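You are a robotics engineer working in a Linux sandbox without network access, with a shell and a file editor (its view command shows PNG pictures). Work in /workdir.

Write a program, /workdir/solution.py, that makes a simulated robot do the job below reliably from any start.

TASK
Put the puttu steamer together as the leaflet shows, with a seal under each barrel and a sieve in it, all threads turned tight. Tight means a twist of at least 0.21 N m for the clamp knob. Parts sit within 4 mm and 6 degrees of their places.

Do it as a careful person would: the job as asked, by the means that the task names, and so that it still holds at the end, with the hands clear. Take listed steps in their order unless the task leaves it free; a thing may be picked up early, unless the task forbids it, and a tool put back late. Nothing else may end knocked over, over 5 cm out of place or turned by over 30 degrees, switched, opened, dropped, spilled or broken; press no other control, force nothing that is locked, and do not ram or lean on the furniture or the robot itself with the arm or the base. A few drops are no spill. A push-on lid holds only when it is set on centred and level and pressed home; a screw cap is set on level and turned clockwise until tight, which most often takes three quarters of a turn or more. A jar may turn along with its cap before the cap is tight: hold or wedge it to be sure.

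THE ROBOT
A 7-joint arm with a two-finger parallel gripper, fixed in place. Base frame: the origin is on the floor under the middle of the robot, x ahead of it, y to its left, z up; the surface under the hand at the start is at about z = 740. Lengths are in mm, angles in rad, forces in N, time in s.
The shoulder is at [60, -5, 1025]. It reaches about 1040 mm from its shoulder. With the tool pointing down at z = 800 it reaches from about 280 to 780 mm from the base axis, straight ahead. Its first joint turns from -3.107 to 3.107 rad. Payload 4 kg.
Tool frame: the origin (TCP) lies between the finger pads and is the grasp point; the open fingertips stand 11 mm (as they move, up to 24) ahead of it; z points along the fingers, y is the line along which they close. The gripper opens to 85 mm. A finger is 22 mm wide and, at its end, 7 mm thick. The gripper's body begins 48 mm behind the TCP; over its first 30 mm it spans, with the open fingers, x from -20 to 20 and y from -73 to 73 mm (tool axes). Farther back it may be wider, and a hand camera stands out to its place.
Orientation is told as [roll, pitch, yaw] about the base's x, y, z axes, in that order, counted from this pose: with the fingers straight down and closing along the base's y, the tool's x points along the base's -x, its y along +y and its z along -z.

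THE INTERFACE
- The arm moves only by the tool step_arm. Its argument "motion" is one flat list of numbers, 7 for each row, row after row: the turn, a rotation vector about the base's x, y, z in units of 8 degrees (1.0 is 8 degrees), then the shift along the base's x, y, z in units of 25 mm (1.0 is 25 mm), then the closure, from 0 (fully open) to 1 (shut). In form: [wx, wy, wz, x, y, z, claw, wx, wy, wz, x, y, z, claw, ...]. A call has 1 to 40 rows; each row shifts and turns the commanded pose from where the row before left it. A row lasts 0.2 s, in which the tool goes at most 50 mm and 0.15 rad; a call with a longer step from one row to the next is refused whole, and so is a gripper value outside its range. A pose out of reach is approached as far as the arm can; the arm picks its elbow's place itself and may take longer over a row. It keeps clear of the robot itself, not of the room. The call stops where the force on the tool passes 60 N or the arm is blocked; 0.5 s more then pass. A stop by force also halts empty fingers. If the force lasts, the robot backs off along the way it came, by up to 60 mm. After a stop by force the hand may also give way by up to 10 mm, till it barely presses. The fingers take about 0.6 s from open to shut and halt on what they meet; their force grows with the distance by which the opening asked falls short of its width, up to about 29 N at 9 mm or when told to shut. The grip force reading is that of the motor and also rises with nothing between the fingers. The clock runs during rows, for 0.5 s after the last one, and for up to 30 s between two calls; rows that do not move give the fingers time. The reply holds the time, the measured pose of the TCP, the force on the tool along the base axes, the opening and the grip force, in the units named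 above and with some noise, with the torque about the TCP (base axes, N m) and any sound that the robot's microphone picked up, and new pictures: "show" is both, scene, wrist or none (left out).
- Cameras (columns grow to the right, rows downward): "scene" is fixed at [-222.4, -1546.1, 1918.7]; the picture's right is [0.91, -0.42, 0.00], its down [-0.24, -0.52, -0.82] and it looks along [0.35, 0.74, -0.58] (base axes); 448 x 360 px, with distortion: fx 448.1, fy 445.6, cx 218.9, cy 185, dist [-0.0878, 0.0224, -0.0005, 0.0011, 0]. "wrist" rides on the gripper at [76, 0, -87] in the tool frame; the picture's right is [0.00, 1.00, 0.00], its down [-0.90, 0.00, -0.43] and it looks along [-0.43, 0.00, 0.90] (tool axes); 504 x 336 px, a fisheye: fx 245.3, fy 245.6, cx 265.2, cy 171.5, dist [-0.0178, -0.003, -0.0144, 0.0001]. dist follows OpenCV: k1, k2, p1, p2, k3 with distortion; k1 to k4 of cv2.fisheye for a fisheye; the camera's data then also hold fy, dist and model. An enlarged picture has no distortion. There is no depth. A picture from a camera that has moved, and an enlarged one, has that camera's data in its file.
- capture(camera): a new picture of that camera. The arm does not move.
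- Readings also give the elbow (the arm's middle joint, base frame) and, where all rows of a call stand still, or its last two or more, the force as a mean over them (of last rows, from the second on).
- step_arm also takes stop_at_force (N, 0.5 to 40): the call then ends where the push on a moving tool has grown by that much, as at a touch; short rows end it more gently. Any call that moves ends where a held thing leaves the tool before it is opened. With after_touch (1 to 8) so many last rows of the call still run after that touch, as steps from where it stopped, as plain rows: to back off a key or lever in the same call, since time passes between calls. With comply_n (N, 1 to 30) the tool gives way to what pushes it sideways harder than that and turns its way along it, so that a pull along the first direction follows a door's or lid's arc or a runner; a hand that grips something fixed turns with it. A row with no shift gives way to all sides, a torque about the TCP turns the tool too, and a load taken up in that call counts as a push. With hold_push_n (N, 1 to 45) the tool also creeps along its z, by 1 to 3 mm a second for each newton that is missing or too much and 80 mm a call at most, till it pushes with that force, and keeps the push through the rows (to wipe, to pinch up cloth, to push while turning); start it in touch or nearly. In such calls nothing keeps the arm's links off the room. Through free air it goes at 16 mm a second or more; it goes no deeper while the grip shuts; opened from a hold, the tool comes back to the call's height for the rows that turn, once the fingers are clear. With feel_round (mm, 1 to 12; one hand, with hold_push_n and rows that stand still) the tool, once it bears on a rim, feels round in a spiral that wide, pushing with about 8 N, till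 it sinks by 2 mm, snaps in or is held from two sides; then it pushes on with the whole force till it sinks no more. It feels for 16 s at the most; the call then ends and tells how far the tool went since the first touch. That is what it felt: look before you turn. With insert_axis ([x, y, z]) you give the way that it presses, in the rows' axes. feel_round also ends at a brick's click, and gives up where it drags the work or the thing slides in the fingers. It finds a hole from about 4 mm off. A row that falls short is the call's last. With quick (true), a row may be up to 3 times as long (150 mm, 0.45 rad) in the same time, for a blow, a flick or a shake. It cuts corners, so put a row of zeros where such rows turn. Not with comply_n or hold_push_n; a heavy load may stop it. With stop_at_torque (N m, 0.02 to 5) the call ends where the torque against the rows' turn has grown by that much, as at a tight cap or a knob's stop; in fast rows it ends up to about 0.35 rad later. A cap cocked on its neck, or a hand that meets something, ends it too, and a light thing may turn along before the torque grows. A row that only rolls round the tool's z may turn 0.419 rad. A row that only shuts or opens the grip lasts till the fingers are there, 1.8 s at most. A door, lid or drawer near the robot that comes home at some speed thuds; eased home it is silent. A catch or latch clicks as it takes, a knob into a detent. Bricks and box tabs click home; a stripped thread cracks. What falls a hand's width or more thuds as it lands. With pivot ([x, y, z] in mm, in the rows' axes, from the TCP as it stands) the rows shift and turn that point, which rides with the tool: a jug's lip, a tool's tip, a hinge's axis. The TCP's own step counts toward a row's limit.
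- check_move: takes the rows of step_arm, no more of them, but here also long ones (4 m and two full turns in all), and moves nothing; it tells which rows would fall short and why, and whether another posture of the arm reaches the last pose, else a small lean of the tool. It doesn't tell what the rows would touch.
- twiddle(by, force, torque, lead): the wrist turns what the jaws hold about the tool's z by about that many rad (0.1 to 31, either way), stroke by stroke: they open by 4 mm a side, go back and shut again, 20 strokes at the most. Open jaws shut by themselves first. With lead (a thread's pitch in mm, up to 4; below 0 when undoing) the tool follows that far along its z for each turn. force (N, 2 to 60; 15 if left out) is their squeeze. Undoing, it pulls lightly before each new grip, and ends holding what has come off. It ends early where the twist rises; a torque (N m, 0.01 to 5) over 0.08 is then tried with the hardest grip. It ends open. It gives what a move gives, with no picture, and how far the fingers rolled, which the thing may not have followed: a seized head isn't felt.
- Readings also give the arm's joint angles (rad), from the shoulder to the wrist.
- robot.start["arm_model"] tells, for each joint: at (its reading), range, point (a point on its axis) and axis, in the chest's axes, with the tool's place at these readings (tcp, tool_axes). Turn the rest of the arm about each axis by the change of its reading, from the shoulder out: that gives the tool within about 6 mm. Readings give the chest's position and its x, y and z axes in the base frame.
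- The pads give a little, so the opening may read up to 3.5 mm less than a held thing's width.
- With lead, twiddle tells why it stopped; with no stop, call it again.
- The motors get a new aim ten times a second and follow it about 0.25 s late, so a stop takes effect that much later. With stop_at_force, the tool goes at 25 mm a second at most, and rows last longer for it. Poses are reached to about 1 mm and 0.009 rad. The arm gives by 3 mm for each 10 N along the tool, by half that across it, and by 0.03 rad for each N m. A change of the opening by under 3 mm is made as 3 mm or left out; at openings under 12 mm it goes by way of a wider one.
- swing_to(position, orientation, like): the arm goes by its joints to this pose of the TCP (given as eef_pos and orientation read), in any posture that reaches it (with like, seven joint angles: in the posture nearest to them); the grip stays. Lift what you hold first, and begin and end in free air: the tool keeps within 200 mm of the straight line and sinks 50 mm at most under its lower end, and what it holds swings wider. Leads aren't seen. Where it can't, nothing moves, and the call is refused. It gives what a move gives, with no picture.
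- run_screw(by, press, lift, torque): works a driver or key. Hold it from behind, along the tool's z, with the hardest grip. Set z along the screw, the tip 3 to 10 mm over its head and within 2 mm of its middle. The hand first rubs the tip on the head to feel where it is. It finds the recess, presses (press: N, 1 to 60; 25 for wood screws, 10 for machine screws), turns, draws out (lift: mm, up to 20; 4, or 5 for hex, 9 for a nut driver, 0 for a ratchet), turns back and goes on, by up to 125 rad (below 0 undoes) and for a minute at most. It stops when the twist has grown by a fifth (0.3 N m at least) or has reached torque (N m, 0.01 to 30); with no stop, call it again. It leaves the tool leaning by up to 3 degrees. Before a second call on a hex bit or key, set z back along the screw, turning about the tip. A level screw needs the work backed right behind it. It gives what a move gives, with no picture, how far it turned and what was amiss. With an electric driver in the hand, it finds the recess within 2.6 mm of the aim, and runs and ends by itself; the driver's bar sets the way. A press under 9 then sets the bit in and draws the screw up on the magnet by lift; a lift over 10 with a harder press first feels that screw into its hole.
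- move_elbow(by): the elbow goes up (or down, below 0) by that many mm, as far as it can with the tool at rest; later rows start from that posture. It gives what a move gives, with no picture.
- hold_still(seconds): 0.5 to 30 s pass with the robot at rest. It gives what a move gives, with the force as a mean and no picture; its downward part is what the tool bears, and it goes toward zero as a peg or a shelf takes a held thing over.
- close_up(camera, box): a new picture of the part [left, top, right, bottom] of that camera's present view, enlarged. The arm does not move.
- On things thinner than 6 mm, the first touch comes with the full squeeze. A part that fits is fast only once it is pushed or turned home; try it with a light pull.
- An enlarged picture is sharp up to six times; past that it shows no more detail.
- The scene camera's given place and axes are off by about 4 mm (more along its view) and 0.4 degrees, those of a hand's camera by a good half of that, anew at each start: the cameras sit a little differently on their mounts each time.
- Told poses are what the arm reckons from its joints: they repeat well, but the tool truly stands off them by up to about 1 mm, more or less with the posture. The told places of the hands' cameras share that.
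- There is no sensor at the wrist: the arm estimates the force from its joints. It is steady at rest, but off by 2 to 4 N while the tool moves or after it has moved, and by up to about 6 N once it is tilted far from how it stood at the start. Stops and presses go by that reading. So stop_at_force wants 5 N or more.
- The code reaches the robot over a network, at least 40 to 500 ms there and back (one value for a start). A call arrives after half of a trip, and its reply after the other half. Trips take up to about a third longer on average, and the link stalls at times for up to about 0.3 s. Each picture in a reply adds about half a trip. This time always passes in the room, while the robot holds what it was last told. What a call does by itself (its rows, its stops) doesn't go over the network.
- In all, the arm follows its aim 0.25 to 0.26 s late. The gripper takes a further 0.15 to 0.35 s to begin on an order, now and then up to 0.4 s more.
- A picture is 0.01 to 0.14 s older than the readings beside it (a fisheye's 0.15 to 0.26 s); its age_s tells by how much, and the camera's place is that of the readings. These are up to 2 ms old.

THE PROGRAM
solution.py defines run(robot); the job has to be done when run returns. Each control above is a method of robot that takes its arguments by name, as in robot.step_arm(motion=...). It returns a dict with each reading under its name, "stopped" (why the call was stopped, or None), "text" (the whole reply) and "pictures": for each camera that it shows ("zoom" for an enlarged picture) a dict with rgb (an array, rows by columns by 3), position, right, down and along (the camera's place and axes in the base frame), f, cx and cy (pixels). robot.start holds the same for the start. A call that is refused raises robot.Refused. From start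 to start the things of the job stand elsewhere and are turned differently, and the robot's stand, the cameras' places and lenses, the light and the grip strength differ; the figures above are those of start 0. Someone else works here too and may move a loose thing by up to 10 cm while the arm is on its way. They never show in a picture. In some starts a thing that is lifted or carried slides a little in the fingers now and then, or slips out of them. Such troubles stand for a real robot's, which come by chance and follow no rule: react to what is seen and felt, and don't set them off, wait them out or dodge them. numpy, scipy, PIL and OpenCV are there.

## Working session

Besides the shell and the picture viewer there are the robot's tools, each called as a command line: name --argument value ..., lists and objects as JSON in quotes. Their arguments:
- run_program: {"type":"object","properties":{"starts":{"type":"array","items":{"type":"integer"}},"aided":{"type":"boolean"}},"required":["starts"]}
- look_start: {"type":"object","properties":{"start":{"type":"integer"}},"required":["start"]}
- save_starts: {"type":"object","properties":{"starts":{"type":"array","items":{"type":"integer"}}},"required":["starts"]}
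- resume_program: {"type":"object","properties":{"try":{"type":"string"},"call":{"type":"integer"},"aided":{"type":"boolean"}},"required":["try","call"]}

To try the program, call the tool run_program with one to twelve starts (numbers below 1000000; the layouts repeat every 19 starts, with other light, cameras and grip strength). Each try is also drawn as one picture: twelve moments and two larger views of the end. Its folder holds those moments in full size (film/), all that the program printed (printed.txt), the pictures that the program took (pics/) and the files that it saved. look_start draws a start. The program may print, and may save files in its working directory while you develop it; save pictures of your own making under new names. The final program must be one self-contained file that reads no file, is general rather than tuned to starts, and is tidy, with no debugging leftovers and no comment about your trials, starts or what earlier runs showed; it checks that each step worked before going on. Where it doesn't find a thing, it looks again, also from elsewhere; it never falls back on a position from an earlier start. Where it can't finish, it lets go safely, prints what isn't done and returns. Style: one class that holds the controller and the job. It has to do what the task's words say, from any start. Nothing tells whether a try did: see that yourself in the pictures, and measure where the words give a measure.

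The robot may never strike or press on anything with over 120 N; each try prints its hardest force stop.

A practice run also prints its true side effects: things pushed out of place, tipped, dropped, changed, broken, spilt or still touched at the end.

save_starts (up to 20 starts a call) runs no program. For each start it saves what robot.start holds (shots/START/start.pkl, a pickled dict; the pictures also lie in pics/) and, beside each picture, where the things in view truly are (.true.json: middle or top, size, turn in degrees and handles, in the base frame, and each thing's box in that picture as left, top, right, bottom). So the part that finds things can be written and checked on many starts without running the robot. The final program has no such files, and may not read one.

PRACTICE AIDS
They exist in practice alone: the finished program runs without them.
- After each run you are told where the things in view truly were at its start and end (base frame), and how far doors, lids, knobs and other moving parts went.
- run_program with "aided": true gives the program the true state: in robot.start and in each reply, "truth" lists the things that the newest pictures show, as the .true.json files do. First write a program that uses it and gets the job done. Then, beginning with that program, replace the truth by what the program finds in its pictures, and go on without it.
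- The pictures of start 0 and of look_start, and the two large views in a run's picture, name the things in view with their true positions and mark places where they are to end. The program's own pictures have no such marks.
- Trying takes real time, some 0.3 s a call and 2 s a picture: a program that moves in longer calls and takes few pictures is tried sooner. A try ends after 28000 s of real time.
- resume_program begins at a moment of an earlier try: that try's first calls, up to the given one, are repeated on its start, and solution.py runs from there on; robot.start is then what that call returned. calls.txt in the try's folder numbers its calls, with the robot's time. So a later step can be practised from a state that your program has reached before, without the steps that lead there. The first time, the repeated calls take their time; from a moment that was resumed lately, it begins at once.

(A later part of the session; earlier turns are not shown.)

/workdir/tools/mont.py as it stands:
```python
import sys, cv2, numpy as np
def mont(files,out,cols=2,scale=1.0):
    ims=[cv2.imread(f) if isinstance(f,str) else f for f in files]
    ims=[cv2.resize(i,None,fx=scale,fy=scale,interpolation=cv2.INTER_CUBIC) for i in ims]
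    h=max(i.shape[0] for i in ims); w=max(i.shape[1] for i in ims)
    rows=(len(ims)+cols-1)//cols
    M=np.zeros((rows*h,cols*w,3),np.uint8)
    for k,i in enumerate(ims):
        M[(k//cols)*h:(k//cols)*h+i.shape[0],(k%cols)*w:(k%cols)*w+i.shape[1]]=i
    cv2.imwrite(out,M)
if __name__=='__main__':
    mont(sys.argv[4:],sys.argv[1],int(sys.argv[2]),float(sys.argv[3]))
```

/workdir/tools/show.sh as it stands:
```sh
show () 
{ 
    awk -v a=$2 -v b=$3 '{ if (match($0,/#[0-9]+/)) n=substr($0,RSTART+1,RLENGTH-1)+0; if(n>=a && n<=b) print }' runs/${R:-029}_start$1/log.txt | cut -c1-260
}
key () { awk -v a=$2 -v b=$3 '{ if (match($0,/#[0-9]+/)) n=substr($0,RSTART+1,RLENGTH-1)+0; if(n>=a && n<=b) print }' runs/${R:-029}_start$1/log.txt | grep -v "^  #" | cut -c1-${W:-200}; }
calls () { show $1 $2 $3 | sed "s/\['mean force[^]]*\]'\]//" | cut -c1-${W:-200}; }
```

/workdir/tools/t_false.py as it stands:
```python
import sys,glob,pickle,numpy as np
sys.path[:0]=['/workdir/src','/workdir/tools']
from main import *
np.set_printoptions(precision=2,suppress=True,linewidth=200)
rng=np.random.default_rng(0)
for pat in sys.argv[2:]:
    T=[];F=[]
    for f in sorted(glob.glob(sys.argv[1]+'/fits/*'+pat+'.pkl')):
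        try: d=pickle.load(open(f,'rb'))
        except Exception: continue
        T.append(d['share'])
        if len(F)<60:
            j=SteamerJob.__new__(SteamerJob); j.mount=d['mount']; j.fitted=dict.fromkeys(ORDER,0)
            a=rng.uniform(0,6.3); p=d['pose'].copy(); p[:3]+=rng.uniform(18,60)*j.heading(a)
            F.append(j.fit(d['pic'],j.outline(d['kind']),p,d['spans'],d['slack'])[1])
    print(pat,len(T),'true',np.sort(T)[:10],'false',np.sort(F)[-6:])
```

```bash
cd /workdir; for k in gasket deck knob weight seal barrel sieve lid; do echo -n "$k: "; grep -h "FIT.*_pick_$k .*err" runs/03[89]_*/log.txt runs/04[3-7]_*/log.txt | awk '{print $5}' | sort -g | head -12 | tr '\n' ' '; echo; done; python3 tools/t_false.py 'runs/0[34][69]_*' pick_gasket; . tools/show.sh; R=046; W=210; calls 33 479 492; python3 tools/mont.py v/m.png 3 1 runs/046_start35/fits/009_pick_gasket.jpg runs/046_start35/fits/011_pick_gasket.jpg runs/046_start35/fits/013_pick_gasket.jpg
```

```text
gasket: 0.39 0.41 0.42 0.51 0.52 0.56 0.57 0.59 0.60 0.61 0.61 0.62 
deck: 0.52 0.53 0.53 0.54 0.54 0.55 0.55 0.57 0.58 0.58 0.64 0.64 
knob: 0.71 0.75 0.76 0.76 0.77 0.77 0.77 0.77 0.78 0.79 0.79 0.79 
weight: 0.86 0.88 0.89 0.91 0.91 0.91 0.92 0.92 0.92 0.93 0.93 0.93 
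seal: 0.69 0.74 0.77 0.79 0.79 0.79 0.80 0.81 0.81 0.81 0.81 0.81 
barrel: 0.51 0.68 0.77 0.77 0.77 0.78 0.78 0.78 0.79 0.79 0.80 0.80 
sieve: 0.76 0.77 0.79 0.80 0.80 0.80 0.80 0.81 0.83 0.83 0.83 0.84 
lid: 0.55 0.57 0.61 0.65 0.67 0.67 0.67 0.67 0.68 0.68 0.68 0.68 
pick_gasket 33 true [0.07 0.39 0.41 0.42 0.5  0.52 0.54 0.57 0.59 0.59] false [0.16 0.18 0.2  0.2  0.2  0.2 ]
MATCH_STRAY #479 t1018.0 ('seal', 4, 'score 0.74', array([351.56, 351.13, 744.5 ]), 0, [([351.0, 351.0, 744.0], 0)])
  #480 t1019.9 rows2  p[366.4, 312.3, 920.6] F[1.1, -0.9, -1.0] T0.03 w85.2 j7 -1.496 e[99, 230, 1375] 
ELBOW #481 t1021.7 [133.9, 184.0, 1396.1] [367.1, 312.4, 920.6] [1.222, 0.482, 0.625, 1.744, -0.323, 1.023, -1.7] None
  #482 t1022.8 rows2  p[366.9, 312.5, 920.4] F[1.0, 0.4, -1.0] T0.03 w85.2 j7 -1.7 e[134, 184, 1396] 
ELBOW #483 t1024.6 [166.1, 145.8, 1405.0] [366.7, 312.3, 920.4] [0.974, 0.44, 0.258, 1.737, -0.131, 0.984, -1.887] None
  #484 t1025.6 rows2  p[366.7, 312.1, 920.3] F[2.4, -0.9, -2.7] T-0.15 w85.2 j7 -1.885 e[166, 146, 1405] 
ELBOW #485 t1026.9 [180.0, 131.8, 1405.9] [366.8, 312.1, 920.2] [0.86, 0.436, 0.099, 1.733, -0.051, 0.977, -1.963] None
  #486 t1030.8 rows16  p[487.9, -116.5, 1005.8] F[1.7, -1.3, -0.5] T-0.26 w85.2 j7 -0.045 e[111, -33, 1441] 
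FIT 045_locate_deck_deck #487 share 0.81 at [ 501.93 -119.91  825.01] d [ 0.25 -0.04  1.01] [ 0.07 -0.36  0.02] err [ 0.69 -0.11  1.01]
PLAN_GRASP #487 t1030.8 ('seal', 456, array([1.58, 0.  ]), -1)
  #488 t1032.4 rows2  p[487.9, -116.5, 1005.6] F[1.7, -1.2, -0.5] T-0.26 w85.2 j7 -0.045 e[111, -33, 1441] 
  #489 t1038.5 rows22  p[367.0, 369.7, 811.4] F[1.1, -0.4, -0.6] T0.05 w19.2 j7 -1.752 e[268, 175, 1346] 
FIT 046_pick_seal #490 share 0.81 at [351.21 351.13 740.  ] d [-0.35  0.    0.  ] [0. 0. 0.] err [0.21 0.13 0.5 ]
  #491 t1040.0 rows3  p[367.3, 372.1, 790.6] F[0.4, -0.6, 9.2] T0.05 w19.2 j7 -1.749 e[277, 182, 1336] 
  #492 t1041.3 rows6 {'stop_at_force': 9} p[368.0, 371.6, 790.3] F[-0.2, -1.1, -0.8] T0.1 w19.2 j7 -1.738 e[278, 180, 1337] ['stopped in row 3: the force on the tool changed by as much as was asked; the command
PRINT the fingers met something on their way to the seal
```

View /workdir/v/m.png

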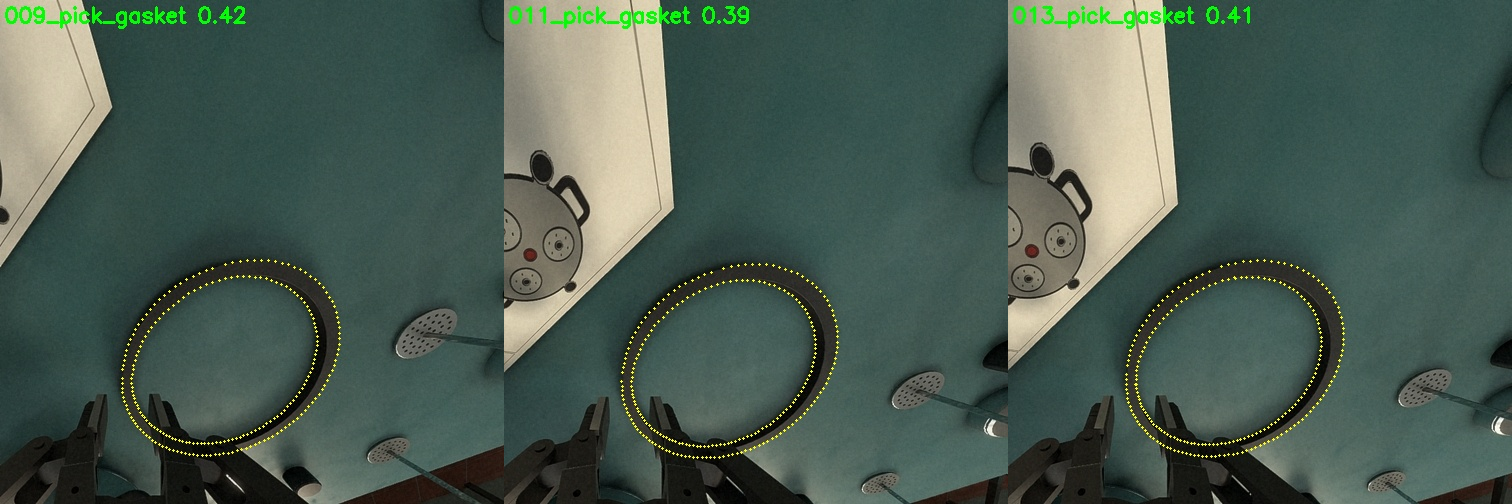

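```bash
cd /workdir; wc -l src/main.py; grep -n "share" src/main.py
```

```text
1426 src/main.py
358:        share = 0.0 if guarded else 0.2
359:        shift[:2] *= 1 if np.linalg.norm(shift[:2]) > 1.5 else share
360:        shift[2] *= 1 if stopped or abs(shift[2]) > 1.5 else share
361:        twist *= 1 if np.linalg.norm(twist) > 0.015 else share
824:        pose's likely errors (slack). Returns the pose and the share of the outline that lies on an edge."""
846:            """How much the colour changes across an edge at these pixels, as a share of the brightness."""
866:        free, share = slack > 0, 0.0
885:            share = np.sum(abs(misfit(best[free])) < 1.7) / len(outline)
886:        return best, share
907:            pose, share, picture = self.measure('deck', deck.pose, [12, 12, 8, 0, 0, 0.06], [20, 20, 10, 0.02, 0.02, 1])
908:            if share > 0.55:
927:        pose, share, _ = self.measure('boiler', self.steamer, [8, 8, 0, 0, 0, 0.05], [10, 10, 0, 0, 0, 1])
928:        if share < 0.26:
937:            pose, share, _ = self.measure('deck', deck, spans, [30, 30, 3, 0.02, 0.02, 1])
938:            if share > 0.4 and abs(pose[2] - deck[2]) < 6:
1011:        pose, share, _ = self.measure(kind, thing.pose, [10, 10, 0, 0, 0, 0.06 * turns], [10, 10, 0, 0, 0, turns])
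1012:        if share < 0.4:
1031:        pose, share, _ = self.measure(kind, self.load_pose() - [0, 0, 3, 0, 0, 0], spans, slack)
1032:        if share > 0.35:
1078:        pose, share, _ = self.measure(mark, expected, [span, span, 0, 0, 0, 0.03 * turns], [3, 3, 0, 0, 0, 0.1 * turns])
1079:        if share < 0.24:
1093:        pose, share, _ = self.measure(kind, self.load_pose(), [10, 10, 0, 0, 0, 0], [5, 5, 0, 0, 0, 0])
1094:        return pose if share > 0.4 else self.load_pose()
1247:        pose, share, _ = self.measure(mark, seat, [4, 4, depth, 0, 0, 0], [3, 3, depth, 0, 0, 0])
1248:        return share > least and np.linalg.norm(pose[:2] - seat[:2]) < play and abs(pose[2] - seat[2]) < 4
1304:        knob, share, _ = self.measure('knob', knob, [5, 5, 0, 0, 0, 0], [5, 5, 0, 0, 0, 0])
1305:        if share < 0.3:
```

```bash
cd /workdir; sed -n 1,420p src/main.py
```

```text
"""Puts the puttu steamer together in the order of its leaflet.

Lengths are in mm, angles in rad. A part's pose is [x, y, z, tilt x, tilt y, turn] of the middle of its foot.
"""
import itertools
from types import SimpleNamespace as Record

import cv2
import numpy as np
from scipy.optimize import least_squares
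from scipy.spatial.transform import Rotation

TABLE = 740.0
CRUISE = TABLE + 150.0          # the empty hand travels above the tallest part
CARRY = TABLE + 40.0            # a load travels above the flat parts, and higher where it has to
THIRDS = np.arange(3) * 2 * np.pi / 3
CELL = 2.5                      # the pitch of the grid on which the table is charted

# The arm and its hand.
SHOULDER = np.array([60.0, 0.0, 1025.0])
UPPER_ARM, FOREARM, HAND = 420.8, 314.3, 309.5
DOWN = np.diag([-1.0, 1.0, -1.0])
CAMERA_PLACE = np.array([76.0, 0.0, -87.0])
CAMERA_AXES = np.array([[0.0, 1.0, 0.0], [-0.9028, 0.0, -0.4302], [-0.4302, 0.0, 0.9028]]).T
OPEN = 85.0
SWIVELS = (0.7, 5.6)            # the tool's yaw, counted from its azimuth, that the last joint allows

# The steamer; heights count from the table.
STUD_CIRCLE, STUD_TOP = 112.7, 103.0
NOZZLE_CIRCLE, NOZZLE_TOP = 53.35, 114.0
LIP_TOP, DECK_TOP, BARREL_TOP = 79.5, 88.0, 231.5
OVERHANG = 142.0                # how far the boiler's lugs and handles reach from its axis
TIPS = {'stud': (2.9, STUD_TOP), 'nozzle': (5.45, NOZZLE_TOP), 'stem': (4.4, 104.0)}    # radius, height
THREAD_START, PITCH = 95.9, 1.25
TWIST_ASKED = 0.21
ROUNDS = 10                     # how often a step is tried

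# What a pixel can look like. SOLID is all but the table's mat, DIM is the mat or dark, EDGE is a step in colour.
MAT, WARM, RED, DARK, METAL, SOLID, BLACK, DIM, EDGE = range(9)
ALL, NEAR, FAR = 0, 1, -1       # the side of a circle that the camera sees
TOP, UNDERSIDE = 1, -1          # the end of a part from which a mark shows

# Per part: its size; where the fingers take it (wall: so far off its axis, hold: so high over its foot); the
# height of its foot where it first meets the steamer (entry), where the lowering ends (touch) and in place (seat);
# looks: rings (shade, inner radius, outer radius, height, shift to the camera) by which it is found from afar;
# edges: circles (radius, height, side on which the camera sees it) by which it is measured from nearby;
# body: its pieces (radius, bottom, top); marks: pieces (shade, radius, bottom, top, end from which they show) by
# which it is known in any pose, if their likeness reaches match; rests: the tilts at which it can lie on the table;
# girths: where it can be taken when it has tipped over (height on its axis, width there).
PARTS = {
    'boiler': Record(
        count=1, radius=101, height=80,
        looks=[(SOLID, 86, 96, 77, 0), (SOLID, 0, 80, 77, 0), (MAT, 106, 112, 77, 0)],
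        edges=[(85.4, 74.5, ALL), (100.4, 79.0, FAR)]),
    'deck': Record(
        count=1, radius=98, height=30, wall=0, hold=6, width=8, opening=25, entry=103, touch=84, seat=84,
        looks=[(METAL, 82, 94, 4, 0), (SOLID, 0, 80, 4, 0), (MAT, 103, 110, 4, 0)],
        edges=[(97.5, 4.0, FAR)],
        body=[(97.5, 0, 4)], rests=[0], girths=[(16, 8)], match=0.25,
        marks=[(METAL, 97.5, 4, 4, TOP)]),
    'gasket': Record(
        count=1, radius=95, height=9, wall=90.4, hold=3, width=9, opening=30, entry=80, touch=76.5, seat=74.5,
        looks=[(DARK, 88, 92, 4, 0), (MAT, 74, 80, 4, 0), (MAT, 100, 106, 4, 0)],
        edges=[(86.0, 9.0, NEAR), (85.8, 0.5, FAR), (95.1, 9.0, FAR), (94.8, 0.0, NEAR)],
        body=[(95, 0, 9)], rests=[0], girths=[(6, 9)], match=0.2,
        marks=[(DARK, 95, 0, 9, ALL)]),
    'seal': Record(
        count=3, radius=28.6, height=9, wall=24.9, hold=3, width=8, opening=19, entry=114, touch=111, seat=88,
        looks=[(WARM, 23, 28, 4, 0), (MAT, 0, 15, 4, 0), (MAT, 34, 39, 4, 0)],
        edges=[(22.6, 7.6, ALL), (22.6, 0.8, FAR), (28.6, 8.6, FAR), (28.6, 0.0, NEAR)],
        body=[(28.6, 0, 9)], rests=[0], girths=[(6, 8)], match=0.62,
        marks=[(WARM, 28.6, 0, 9, ALL)]),
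    'lid': Record(
        count=3, radius=29.5, height=31, wall=0, hold=17, width=16, opening=34, entry=231.5, touch=219.7, seat=219.7,
        looks=[(METAL, 14, 26, 15, 0), (DARK, 0, 5, 26, 0), (MAT, 35, 39, 15, 0)],
        edges=[(27.7, 15.0, ALL), (29.5, 13.2, FAR), (5.9, 31.0, ALL), (8.0, 29.0, FAR), (8.0, 15.0, NEAR)],
        body=[(29.5, 0, 15), (8, 15, 31)], rests=[0, 2.51, 3.14], girths=[(8, 59)], match=0.8,
        marks=[(SOLID, 29.5, 0, 0, UNDERSIDE), (SOLID, 29, 15, 15, TOP), (DARK, 8, 15, 31, TOP),
               (EDGE, 31.5, -2, 17, ALL)]),
    'sieve': Record(
        count=3, radius=21.5, height=104, wall=0, hold=91, width=13, opening=32, entry=231.5, touch=133, seat=118.5,
        looks=[(METAL, 5, 18, 4, 0), (MAT, 26, 31, 4, 0), (METAL, 0, 3, 98, 0)],
        edges=[(21.5, 3.0, ALL), (4.4, 104.0, ALL)],
        body=[(21.5, 0, 3), (2.5, 3, 90), (6.5, 90, 104)], rests=[0, 1.73],
        girths=[(97, 13), (70, 5), (35, 5)], match=1.0,
        marks=[(METAL, 21.5, 0, 3, ALL), (METAL, 2.5, 8, 48, ALL), (METAL, 2.5, 48, 88, ALL),
               (METAL, 6.5, 90, 104, ALL), (EDGE, 23.5, -2, 5, ALL)]),
    'weight': Record(
        count=1, radius=11, height=32, wall=0, hold=14, width=22, opening=40, entry=114, touch=96, seat=96,
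        looks=[(RED, 0, 6, 26, 0), (MAT, 17, 22, 26, 0)],
        edges=[(7.9, 32.0, ALL), (10.9, 29.0, FAR), (10.9, 18.5, NEAR)],
        body=[(11, 0, 32)], rests=[0, 1.57, 3.14], girths=[(16, 22), (28, 22)], match=0.8,
        marks=[(SOLID, 11, 0, 32, ALL), (RED, 11, 18, 32, ALL), (EDGE, 13, -2, 34, ALL)]),
    'knob': Record(
        count=3, radius=15, height=22, wall=0, hold=4, width=30, opening=48, entry=103, touch=95.9, seat=88,
        looks=[(SOLID, 0, 11, 15, 0), (MAT, 22, 27, 15, 0)],
        edges=[(13.4, 21.5, ALL), (15.1, 0.0, NEAR), (14.9, 19.5, FAR)],
        body=[(15, 0, 22)], rests=[0, 1.57, 3.14], girths=[(12, 30)], match=0.55,
        marks=[(DARK, 15, 0, 22, ALL), (BLACK, 4, 0, 0, UNDERSIDE), (EDGE, 17, -2, 24, ALL)]),
    'barrel': Record(
        count=3, radius=27, height=135, wall=0, hold=107, width=51, opening=70, entry=114, touch=96.6, seat=96.6,
        looks=[(WARM, 0, 4, 80, 27), (METAL, 22, 26, 135, 0), (DIM, 0, 18, 135, 0)],
        edges=[(22.5, 134.6, ALL), (25.4, 134.8, FAR)],
        body=[(26, 0, 135)], rests=[0, 1.57, 3.14], girths=[(118, 51), (85, 53), (35, 51)], match=0.5,
        marks=[(SOLID, 24, 0, 135, ALL), (WARM, 26.5, 65, 105, ALL), (SOLID, 26.5, 135, 135, TOP)]),
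}
ORDER = ('gasket', 'deck', 'knob', 'weight', 'seal', 'barrel', 'sieve', 'lid')


class SteamerJob:
    """Finds the parts with the hand's camera, fits them one by one and checks each. Troubles are RuntimeErrors."""

    def __init__(self, robot):
        self.robot = robot
        self.lens = robot.start['pictures']['wrist']
        self.mount = np.zeros(6)        # correction of the camera's told place (mm) and axes (mrad)
        self.opening = OPEN
        self.read(robot.start)
        self.aim = (self.position, self.rotation)
        self.facing = None              # azimuth of the table's middle
        self.mat_hue = None
        self.steamer = None
        self.leaflet = None
        self.inside = None              # over the grid: how far it is to the table's edge
        self.pictures = []              # of the latest survey
        self.loose = []
        self.load = None
        self.offered = False            # whether the part in work has been down at its seat
        self.pointing = np.zeros(3)     # where its top end pointed when it was laid on its side
        self.fruitless = 0              # how often it has been searched for in vain
        self.rescues = []               # the grasps that have been tried on strays
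        self.fitted = dict.fromkeys(ORDER, 0)
        self.tight = False
        self.troubles = (RuntimeError, ValueError, cv2.error, robot.Refused)

    # ---------------------------------------------------------------- geometry

    @staticmethod
    def heading(angle):
        angle = np.asarray(angle, float)
        return np.stack([np.cos(angle), np.sin(angle), 0 * angle], -1)

    @staticmethod
    def up(height):
        return np.array([0.0, 0.0, height])

    @staticmethod
    def turn(vector):
        return Rotation.from_rotvec(vector).as_matrix()

    @staticmethod
    def azimuth(point):
        return np.arctan2(point[1] - SHOULDER[1], point[0] - SHOULDER[0])

    @staticmethod
    def radius(point):
        return np.hypot(point[0] - SHOULDER[0], point[1] - SHOULDER[1])

    @staticmethod
    def apart(one, other):
        return np.hypot(one[0] - other[0], one[1] - other[1])

    @staticmethod
    def within_third(angle):
        """The smallest turn that does the same to a thing with three like sides."""
        return (angle + np.pi / 3) % (2 * np.pi / 3) - np.pi / 3

    @staticmethod
    def fingertip(opening):
        """How far the fingertips stand ahead of the TCP."""
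        return np.interp(opening, [0, 15, 30, 45, 60, 85], [24.0, 24.4, 23.5, 21.6, 18.8, 11.0])

    def orient(self, yaw, lean=0.0, side=0.0):
        """The tool's axes; lean is about the closing line and raises the camera."""
        return self.turn([0, 0, yaw]) @ self.turn([side, lean, 0]) @ DOWN

    def axes(self, pose):
        return self.turn([pose[3], pose[4], 0]) @ self.turn([0, 0, pose[5]])

    @staticmethod
    def pose_of(foot, axes):
        hinge = np.cross([0, 0, 1.0], axes[:, 2])
        size = max(np.linalg.norm(hinge), 1e-12)
        tilt = hinge / size * np.arctan2(size, axes[2, 2])
        level = Rotation.from_rotvec(-tilt).as_matrix() @ axes
        return np.array([*foot, *tilt[:2], np.arctan2(level[1, 0], level[0, 0])])

    def to_polar(self, position, rotation):
        """A tool pose as azimuth, radius, height, yaw from the azimuth, lean and side."""
        *tilt, yaw = self.pose_of(position, rotation @ DOWN)[3:]
        side, lean, _ = self.turn([0, 0, -yaw]) @ [*tilt, 0]
        azimuth = self.azimuth(position)
        return np.array([azimuth, self.radius(position), position[2], (yaw - azimuth) % (2 * np.pi), lean, side])

    def from_polar(self, polar):
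        azimuth, radius, height, swivel, lean, side = polar
        position = SHOULDER * [1, 1, 0] + radius * self.heading(azimuth) + self.up(height)
        return position, self.orient(azimuth + swivel, lean, side)

    def reachable(self, position, rotation):
        """Whether the arm, elbow up, gets there from above with its joints well inside their ranges."""
        wrist = position - HAND * rotation[:, 2] - SHOULDER
        span = np.linalg.norm(wrist)
        if span > 720 or np.linalg.norm(wrist.clip([-np.inf, -np.inf, 0])) < 243:
            return False
        rise = np.arcsin(wrist[2] / span) + np.arccos((UPPER_ARM**2 + span**2 - FOREARM**2) / (2 * UPPER_ARM * span))
        elbow = UPPER_ARM * (np.cos(rise) * self.heading(np.arctan2(wrist[1], wrist[0])) + self.up(np.sin(rise)))
        forearm = rotation.T @ (wrist - elbow) / FOREARM
        bend = np.arccos(min(forearm[2], 1.0))
        in_plane = rotation[:, 1] @ self.heading(self.azimuth(position) - np.pi / 2) > 0.998
        return bend < (1.7 if in_plane else 0.3) or bend < 1.92 and abs(np.arctan2(forearm[1], forearm[0])) < 2.4

    def roomy(self, position, rotation, back):
        """Whether the arm can get there, draw the tool back so far, and rise."""
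        drawn = position - back * rotation[:, 2]
        return all(self.reachable(place, rotation) for place in (position, drawn, drawn + self.up(160)))

    # ---------------------------------------------------------------- what is in the way

    def hand_points(self, opening):
        """Points on the fingers, their links, the wrist and the camera, in the tool's frame."""
        tip, half = self.fingertip(opening), opening / 2
        knuckle = 64 + 9 * opening / OPEN
        profile = [(11, half, tip), (11, half + 7, tip), (11, half + 9, tip - 18), (11, half + 14, tip - 36),
                   (14, half + 28, tip - 48), (16, (half + 28 + knuckle) / 2, (tip - 98) / 2), (20, knuckle, -50),
                   (20, knuckle, -78), (20, 0, -48), (20, 25, -48)]
        points = [[i * x, j * y, z] for x, y, z in profile for i in (-1, 0, 1) for j in (-1, 1)]
        points += [[45 * np.cos(a), 45 * np.sin(a), -z] for a in np.arange(12) * np.pi / 6
                   for z in (78, 110, 150, 200, 255, 310)]
        points += list(itertools.product((55, 76, 99), (-22, 0, 22), (-70, -115)))
        return np.array(points, float)

    def skin(self, kind):
        """Points on a part's surface, in its own frame."""
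        ring = self.heading(np.arange(24) * np.pi / 12)
        points = [radius * ring + self.up(height) for radius, bottom, top in PARTS[kind].body
                  for height in np.linspace(bottom, top, 2 + int((top - bottom) / 25))]
        return np.vstack(points + ([radius * ring for radius in (30, 65, STUD_CIRCLE + 13)] if kind == 'deck' else []))

    def columns(self, things):
        """Upright cylinders (x, y, radius, top) that enclose these parts."""
        found = []
        for thing in things:
            part, (x, y, z), angle = PARTS[thing.kind], thing.pose[:3], thing.pose[5]
            if np.hypot(*thing.pose[3:5]) > 0.1:
                points = self.skin(thing.kind)[::2] @ self.axes(thing.pose).T + [x, y, z]
                found += [(u, v, 6, w + 2) for u, v, w in points]
            elif thing.kind == 'deck':
                nozzles = NOZZLE_CIRCLE * self.heading(angle + np.pi / 3 + THIRDS)
                found += [(x, y, part.radius, z + 4), (x, y, 4, z + part.height)]
                found += [(x + u, y + v, 13, z + 4) for u, v, _ in STUD_CIRCLE * self.heading(angle + THIRDS)]
                found += [(x + u, y + v, 22, z + part.height) for u, v, _ in nozzles]
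            else:
                found.append((x, y, part.radius, z + part.height))
        return np.reshape(found, (-1, 4))

    def installed(self, kinds=ORDER):
        return [Record(kind=kind, pose=self.seat(kind, index)) for kind in kinds for index in range(self.fitted[kind])]

    def obstacles(self, but=None):
        """The robot's column and all that is on the table, as upright cylinders."""
        found = [(*SHOULDER[:2], 75, TABLE + 360)]
        if self.steamer is not None:
            middle, angle = self.steamer[:3], self.steamer[5]
            found.append((*middle[:2], PARTS['boiler'].radius, TABLE + LIP_TOP))
            found += [(*stud[:2], 13, TABLE + STUD_TOP) for stud in middle + STUD_CIRCLE * self.heading(angle + THIRDS)]
            bearings = angle + np.add.outer([-np.pi / 2, np.pi / 2], [-0.24, 0, 0.24]).ravel()
            found += [(*handle[:2], 18, TABLE + 70) for handle in middle + 120 * self.heading(bearings)]
        return np.vstack([found, self.columns([thing for thing in self.loose if thing is not but] + self.installed())])

    def gaps(self, points, obstacles):
        """The least distance of these points from each obstacle and from the leaflet."""
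        beside = np.linalg.norm(points[:, None, :2] - obstacles[:, :2], axis=2) - obstacles[:, 2]
        above = points[:, 2:] - obstacles[:, 3]
        outside = np.hypot(beside.clip(0), above.clip(0))
        gaps = np.where(outside > 0, outside, np.maximum(beside, above)).min(0)
        if self.leaflet is None:
            return gaps
        depth, across, height = ((points - self.leaflet[:3]) @ self.axes(self.leaflet)).T
        faces = [0.45 * height - 0.89 * depth, abs(across) - 213, height - 270, depth - 280]
        return np.append(gaps, np.max(faces, 0).min())

    def bulk(self, opening, load):
        """Points on the hand and its load, in the tool's frame."""
        points = self.hand_points(opening)
        return np.vstack([points, self.skin(load.kind) @ load.axes.T + load.foot]) if load else points

    def lifted(self, position, rotation, floor=None):
        """The lowest position, from this one up, at which hand and load are clear of everything."""
        points = self.bulk(self.load.width if self.load else self.opening, self.load) @ rotation.T + position
        obstacles = self.obstacles()[1:]
        rise = max(0.0, (floor or (CARRY if self.load else CRUISE)) - points[:, 2].min())
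        while len(obstacles) and self.gaps(points + self.up(rise), obstacles).min() < 16:
            rise += 8
        return position + self.up(rise)

    def crowding(self, position, rotation, opening, obstacles):
        gaps = self.gaps(self.hand_points(opening) @ rotation.T + position, obstacles)
        return np.sum((22 - gaps).clip(0) ** 2) / 20 + 10 * np.sum((4 - gaps).clip(0))

    # ---------------------------------------------------------------- motion

    def read(self, reply):
        self.reply = reply
        self.position = np.array(reply['eef_pos'], float)
        self.rotation = Rotation.from_euler('xyz', reply['orientation']).as_matrix() @ DOWN
        return reply

    def command(self, control, **arguments):
        try:
            return self.read(getattr(self.robot, control)(**arguments))
        except self.robot.Refused as refusal:
            self.aim = (self.position, self.rotation)
            raise RuntimeError(f'{control} was refused: {refusal}') from refusal

    def here(self):
        """The commanded pose in polar form, its yaw on the branch that the last joint is on."""
        polar = self.to_polar(*self.aim)
        polar[3] += 2 * np.pi * np.round((self.reply['joint angles'][6] + np.pi - polar[3]) / (2 * np.pi))
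        return polar

    @staticmethod
    def subdivide(corners, step, turn):
        way = []
        for start, goal in zip(corners, corners[1:]):
            change = goal - start
            length = np.linalg.norm([change[0] * max(start[1], goal[1]), change[1], change[2]])
            angle = np.linalg.norm([change[0] + change[3], change[4], change[5]])
            count = int(np.ceil(max(length / step, angle / turn) - 1e-6))
            way += [start + change * (i + 1) / count for i in range(count)]
        return way

    def follow(self, way, **guard):
        """Moves through polar poses, a row each. Says whether a guard ended it; any other stop is a trouble."""
        poses = [self.from_polar(polar) for polar in way]
        for first in range(0, len(poses), 40):
            rows = []
            for position, rotation in poses[first:first + 40]:
                rows += [*Rotation.from_matrix(rotation @ self.aim[1].T).as_rotvec() / np.radians(8),
                         *(position - self.aim[0]) / 25, 1 - self.opening / OPEN]
                self.aim = (position, rotation)
            stopped = self.command('step_arm', motion=[float(value) for value in rows], **guard)['stopped']
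            short = np.linalg.norm(self.position - self.aim[0]) > 12 and 'out of reach' in self.reply['text']
            self.track(bool(stopped), bool(guard))
            if self.load and not self.holding():
                raise RuntimeError(f'the {self.load.kind} left the fingers')
            if short or stopped and not guard:
                raise RuntimeError(stopped or 'the arm fell short')
            if stopped:
                return True
        return False

    def track(self, stopped, guarded):
        """Keeps the reckoned aim in step with where the arm is."""
        position, rotation = self.aim
        shift = self.position - position
        twist = Rotation.from_matrix(self.rotation @ rotation.T).as_rotvec()
        share = 0.0 if guarded else 0.2
        shift[:2] *= 1 if np.linalg.norm(shift[:2]) > 1.5 else share
        shift[2] *= 1 if stopped or abs(shift[2]) > 1.5 else share
        twist *= 1 if np.linalg.norm(twist) > 0.015 else share
        self.aim = (position + shift, self.turn(twist) @ rotation)

    def move(self, position, rotation=None, step=30.0, **guard):
        start = self.here()
        goal = self.to_polar(position, self.aim[1] if rotation is None else rotation)
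        goal[3] += 2 * np.pi * np.round((start[3] - goal[3]) / (2 * np.pi))
        return self.follow(self.subdivide([start, goal], step, 0.14) + [goal] * (1 if guard else 2), **guard)

    def lower(self, height, force, step=2.0):
        """Goes straight down; says whether it touched something on the way."""
        return self.move(np.append(self.aim[0][:2], height), step=step, stop_at_force=force)

    def withdraw(self):
        self.move(self.lifted(*self.aim))

    def raise_elbow(self):
        """The elbow swivels out of the upright as the hand turns; brings it back in free air, in small swings."""
        before = np.inf
        for allowed in (0.6, 0.25, 0.25, 0.25, 0.25):
            joints = np.array(self.reply['joint angles'])
            wrist = self.position - HAND * self.rotation[:, 2]
            drift = np.array([joints[0] - self.azimuth(wrist), 0, joints[2], 0, 0, 0, 0])
            if not allowed < abs(drift).max() < before - 0.05:
                break
            before = abs(drift).max()
            self.withdraw()
            like = self.reply['joint angles'] - drift * min(1.0, 0.5 / abs(drift).max())
            try:
                self.command('swing_to', position=self.reply['eef_pos'], orientation=self.reply['orientation'],
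                             like=like.tolist())
            except RuntimeError:
                break
            self.aim = (self.position, self.rotation)

    def travel(self, position, rotation, opening=None):
        """Goes straight up, across above everything, swinging on a circle short of the leaflet, and straight down.
        The fingers change to a new opening only once they are clear."""
        if opening not in (None, self.opening):
            self.withdraw()
            self.opening = opening
        self.raise_elbow()
        start, goal = self.here(), self.to_polar(position, rotation)
        corners, step = [start, goal], 22 if self.load else 40
        if abs(goal[0] - start[0]) > 0.2 or abs(goal[3:] - start[3:]).max() > 0.3:
            inner = [np.minimum(polar, [np.inf, 540, np.inf, np.inf, 0.5, np.inf]) for polar in corners]
            corners = [start, *inner, goal]
        way = [start.copy(), *self.subdivide(corners, step, 0.14)]
        needed = [self.lifted(*self.from_polar(polar * [1, 1, 0, 1, 1, 1]))[2] for polar in way]
        for index, polar in enumerate(way):
            polar[2] = max(min(max(needed[:index + 3]), max(needed[max(index - 2, 0):])), 0 if self.load else polar[2])
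            while polar[2] > needed[index] + 8 and not self.reachable(*self.from_polar(polar)):
                polar[2] -= 8
        way[0][2], way[-1][2] = max(way[0][2], start[2]), max(way[-1][2], goal[2])
        legs = [start, way[0]], way, [way[-1], goal]
        self.follow([polar for leg in legs for polar in self.subdivide(leg, 1.2 * step, 0.145) + [leg[-1]]] + [goal])

    def set_fingers(self, opening):
        self.opening = opening
        return self.command('step_arm', motion=[0.0] * 6 + [1 - opening / OPEN])['grip_width']
```

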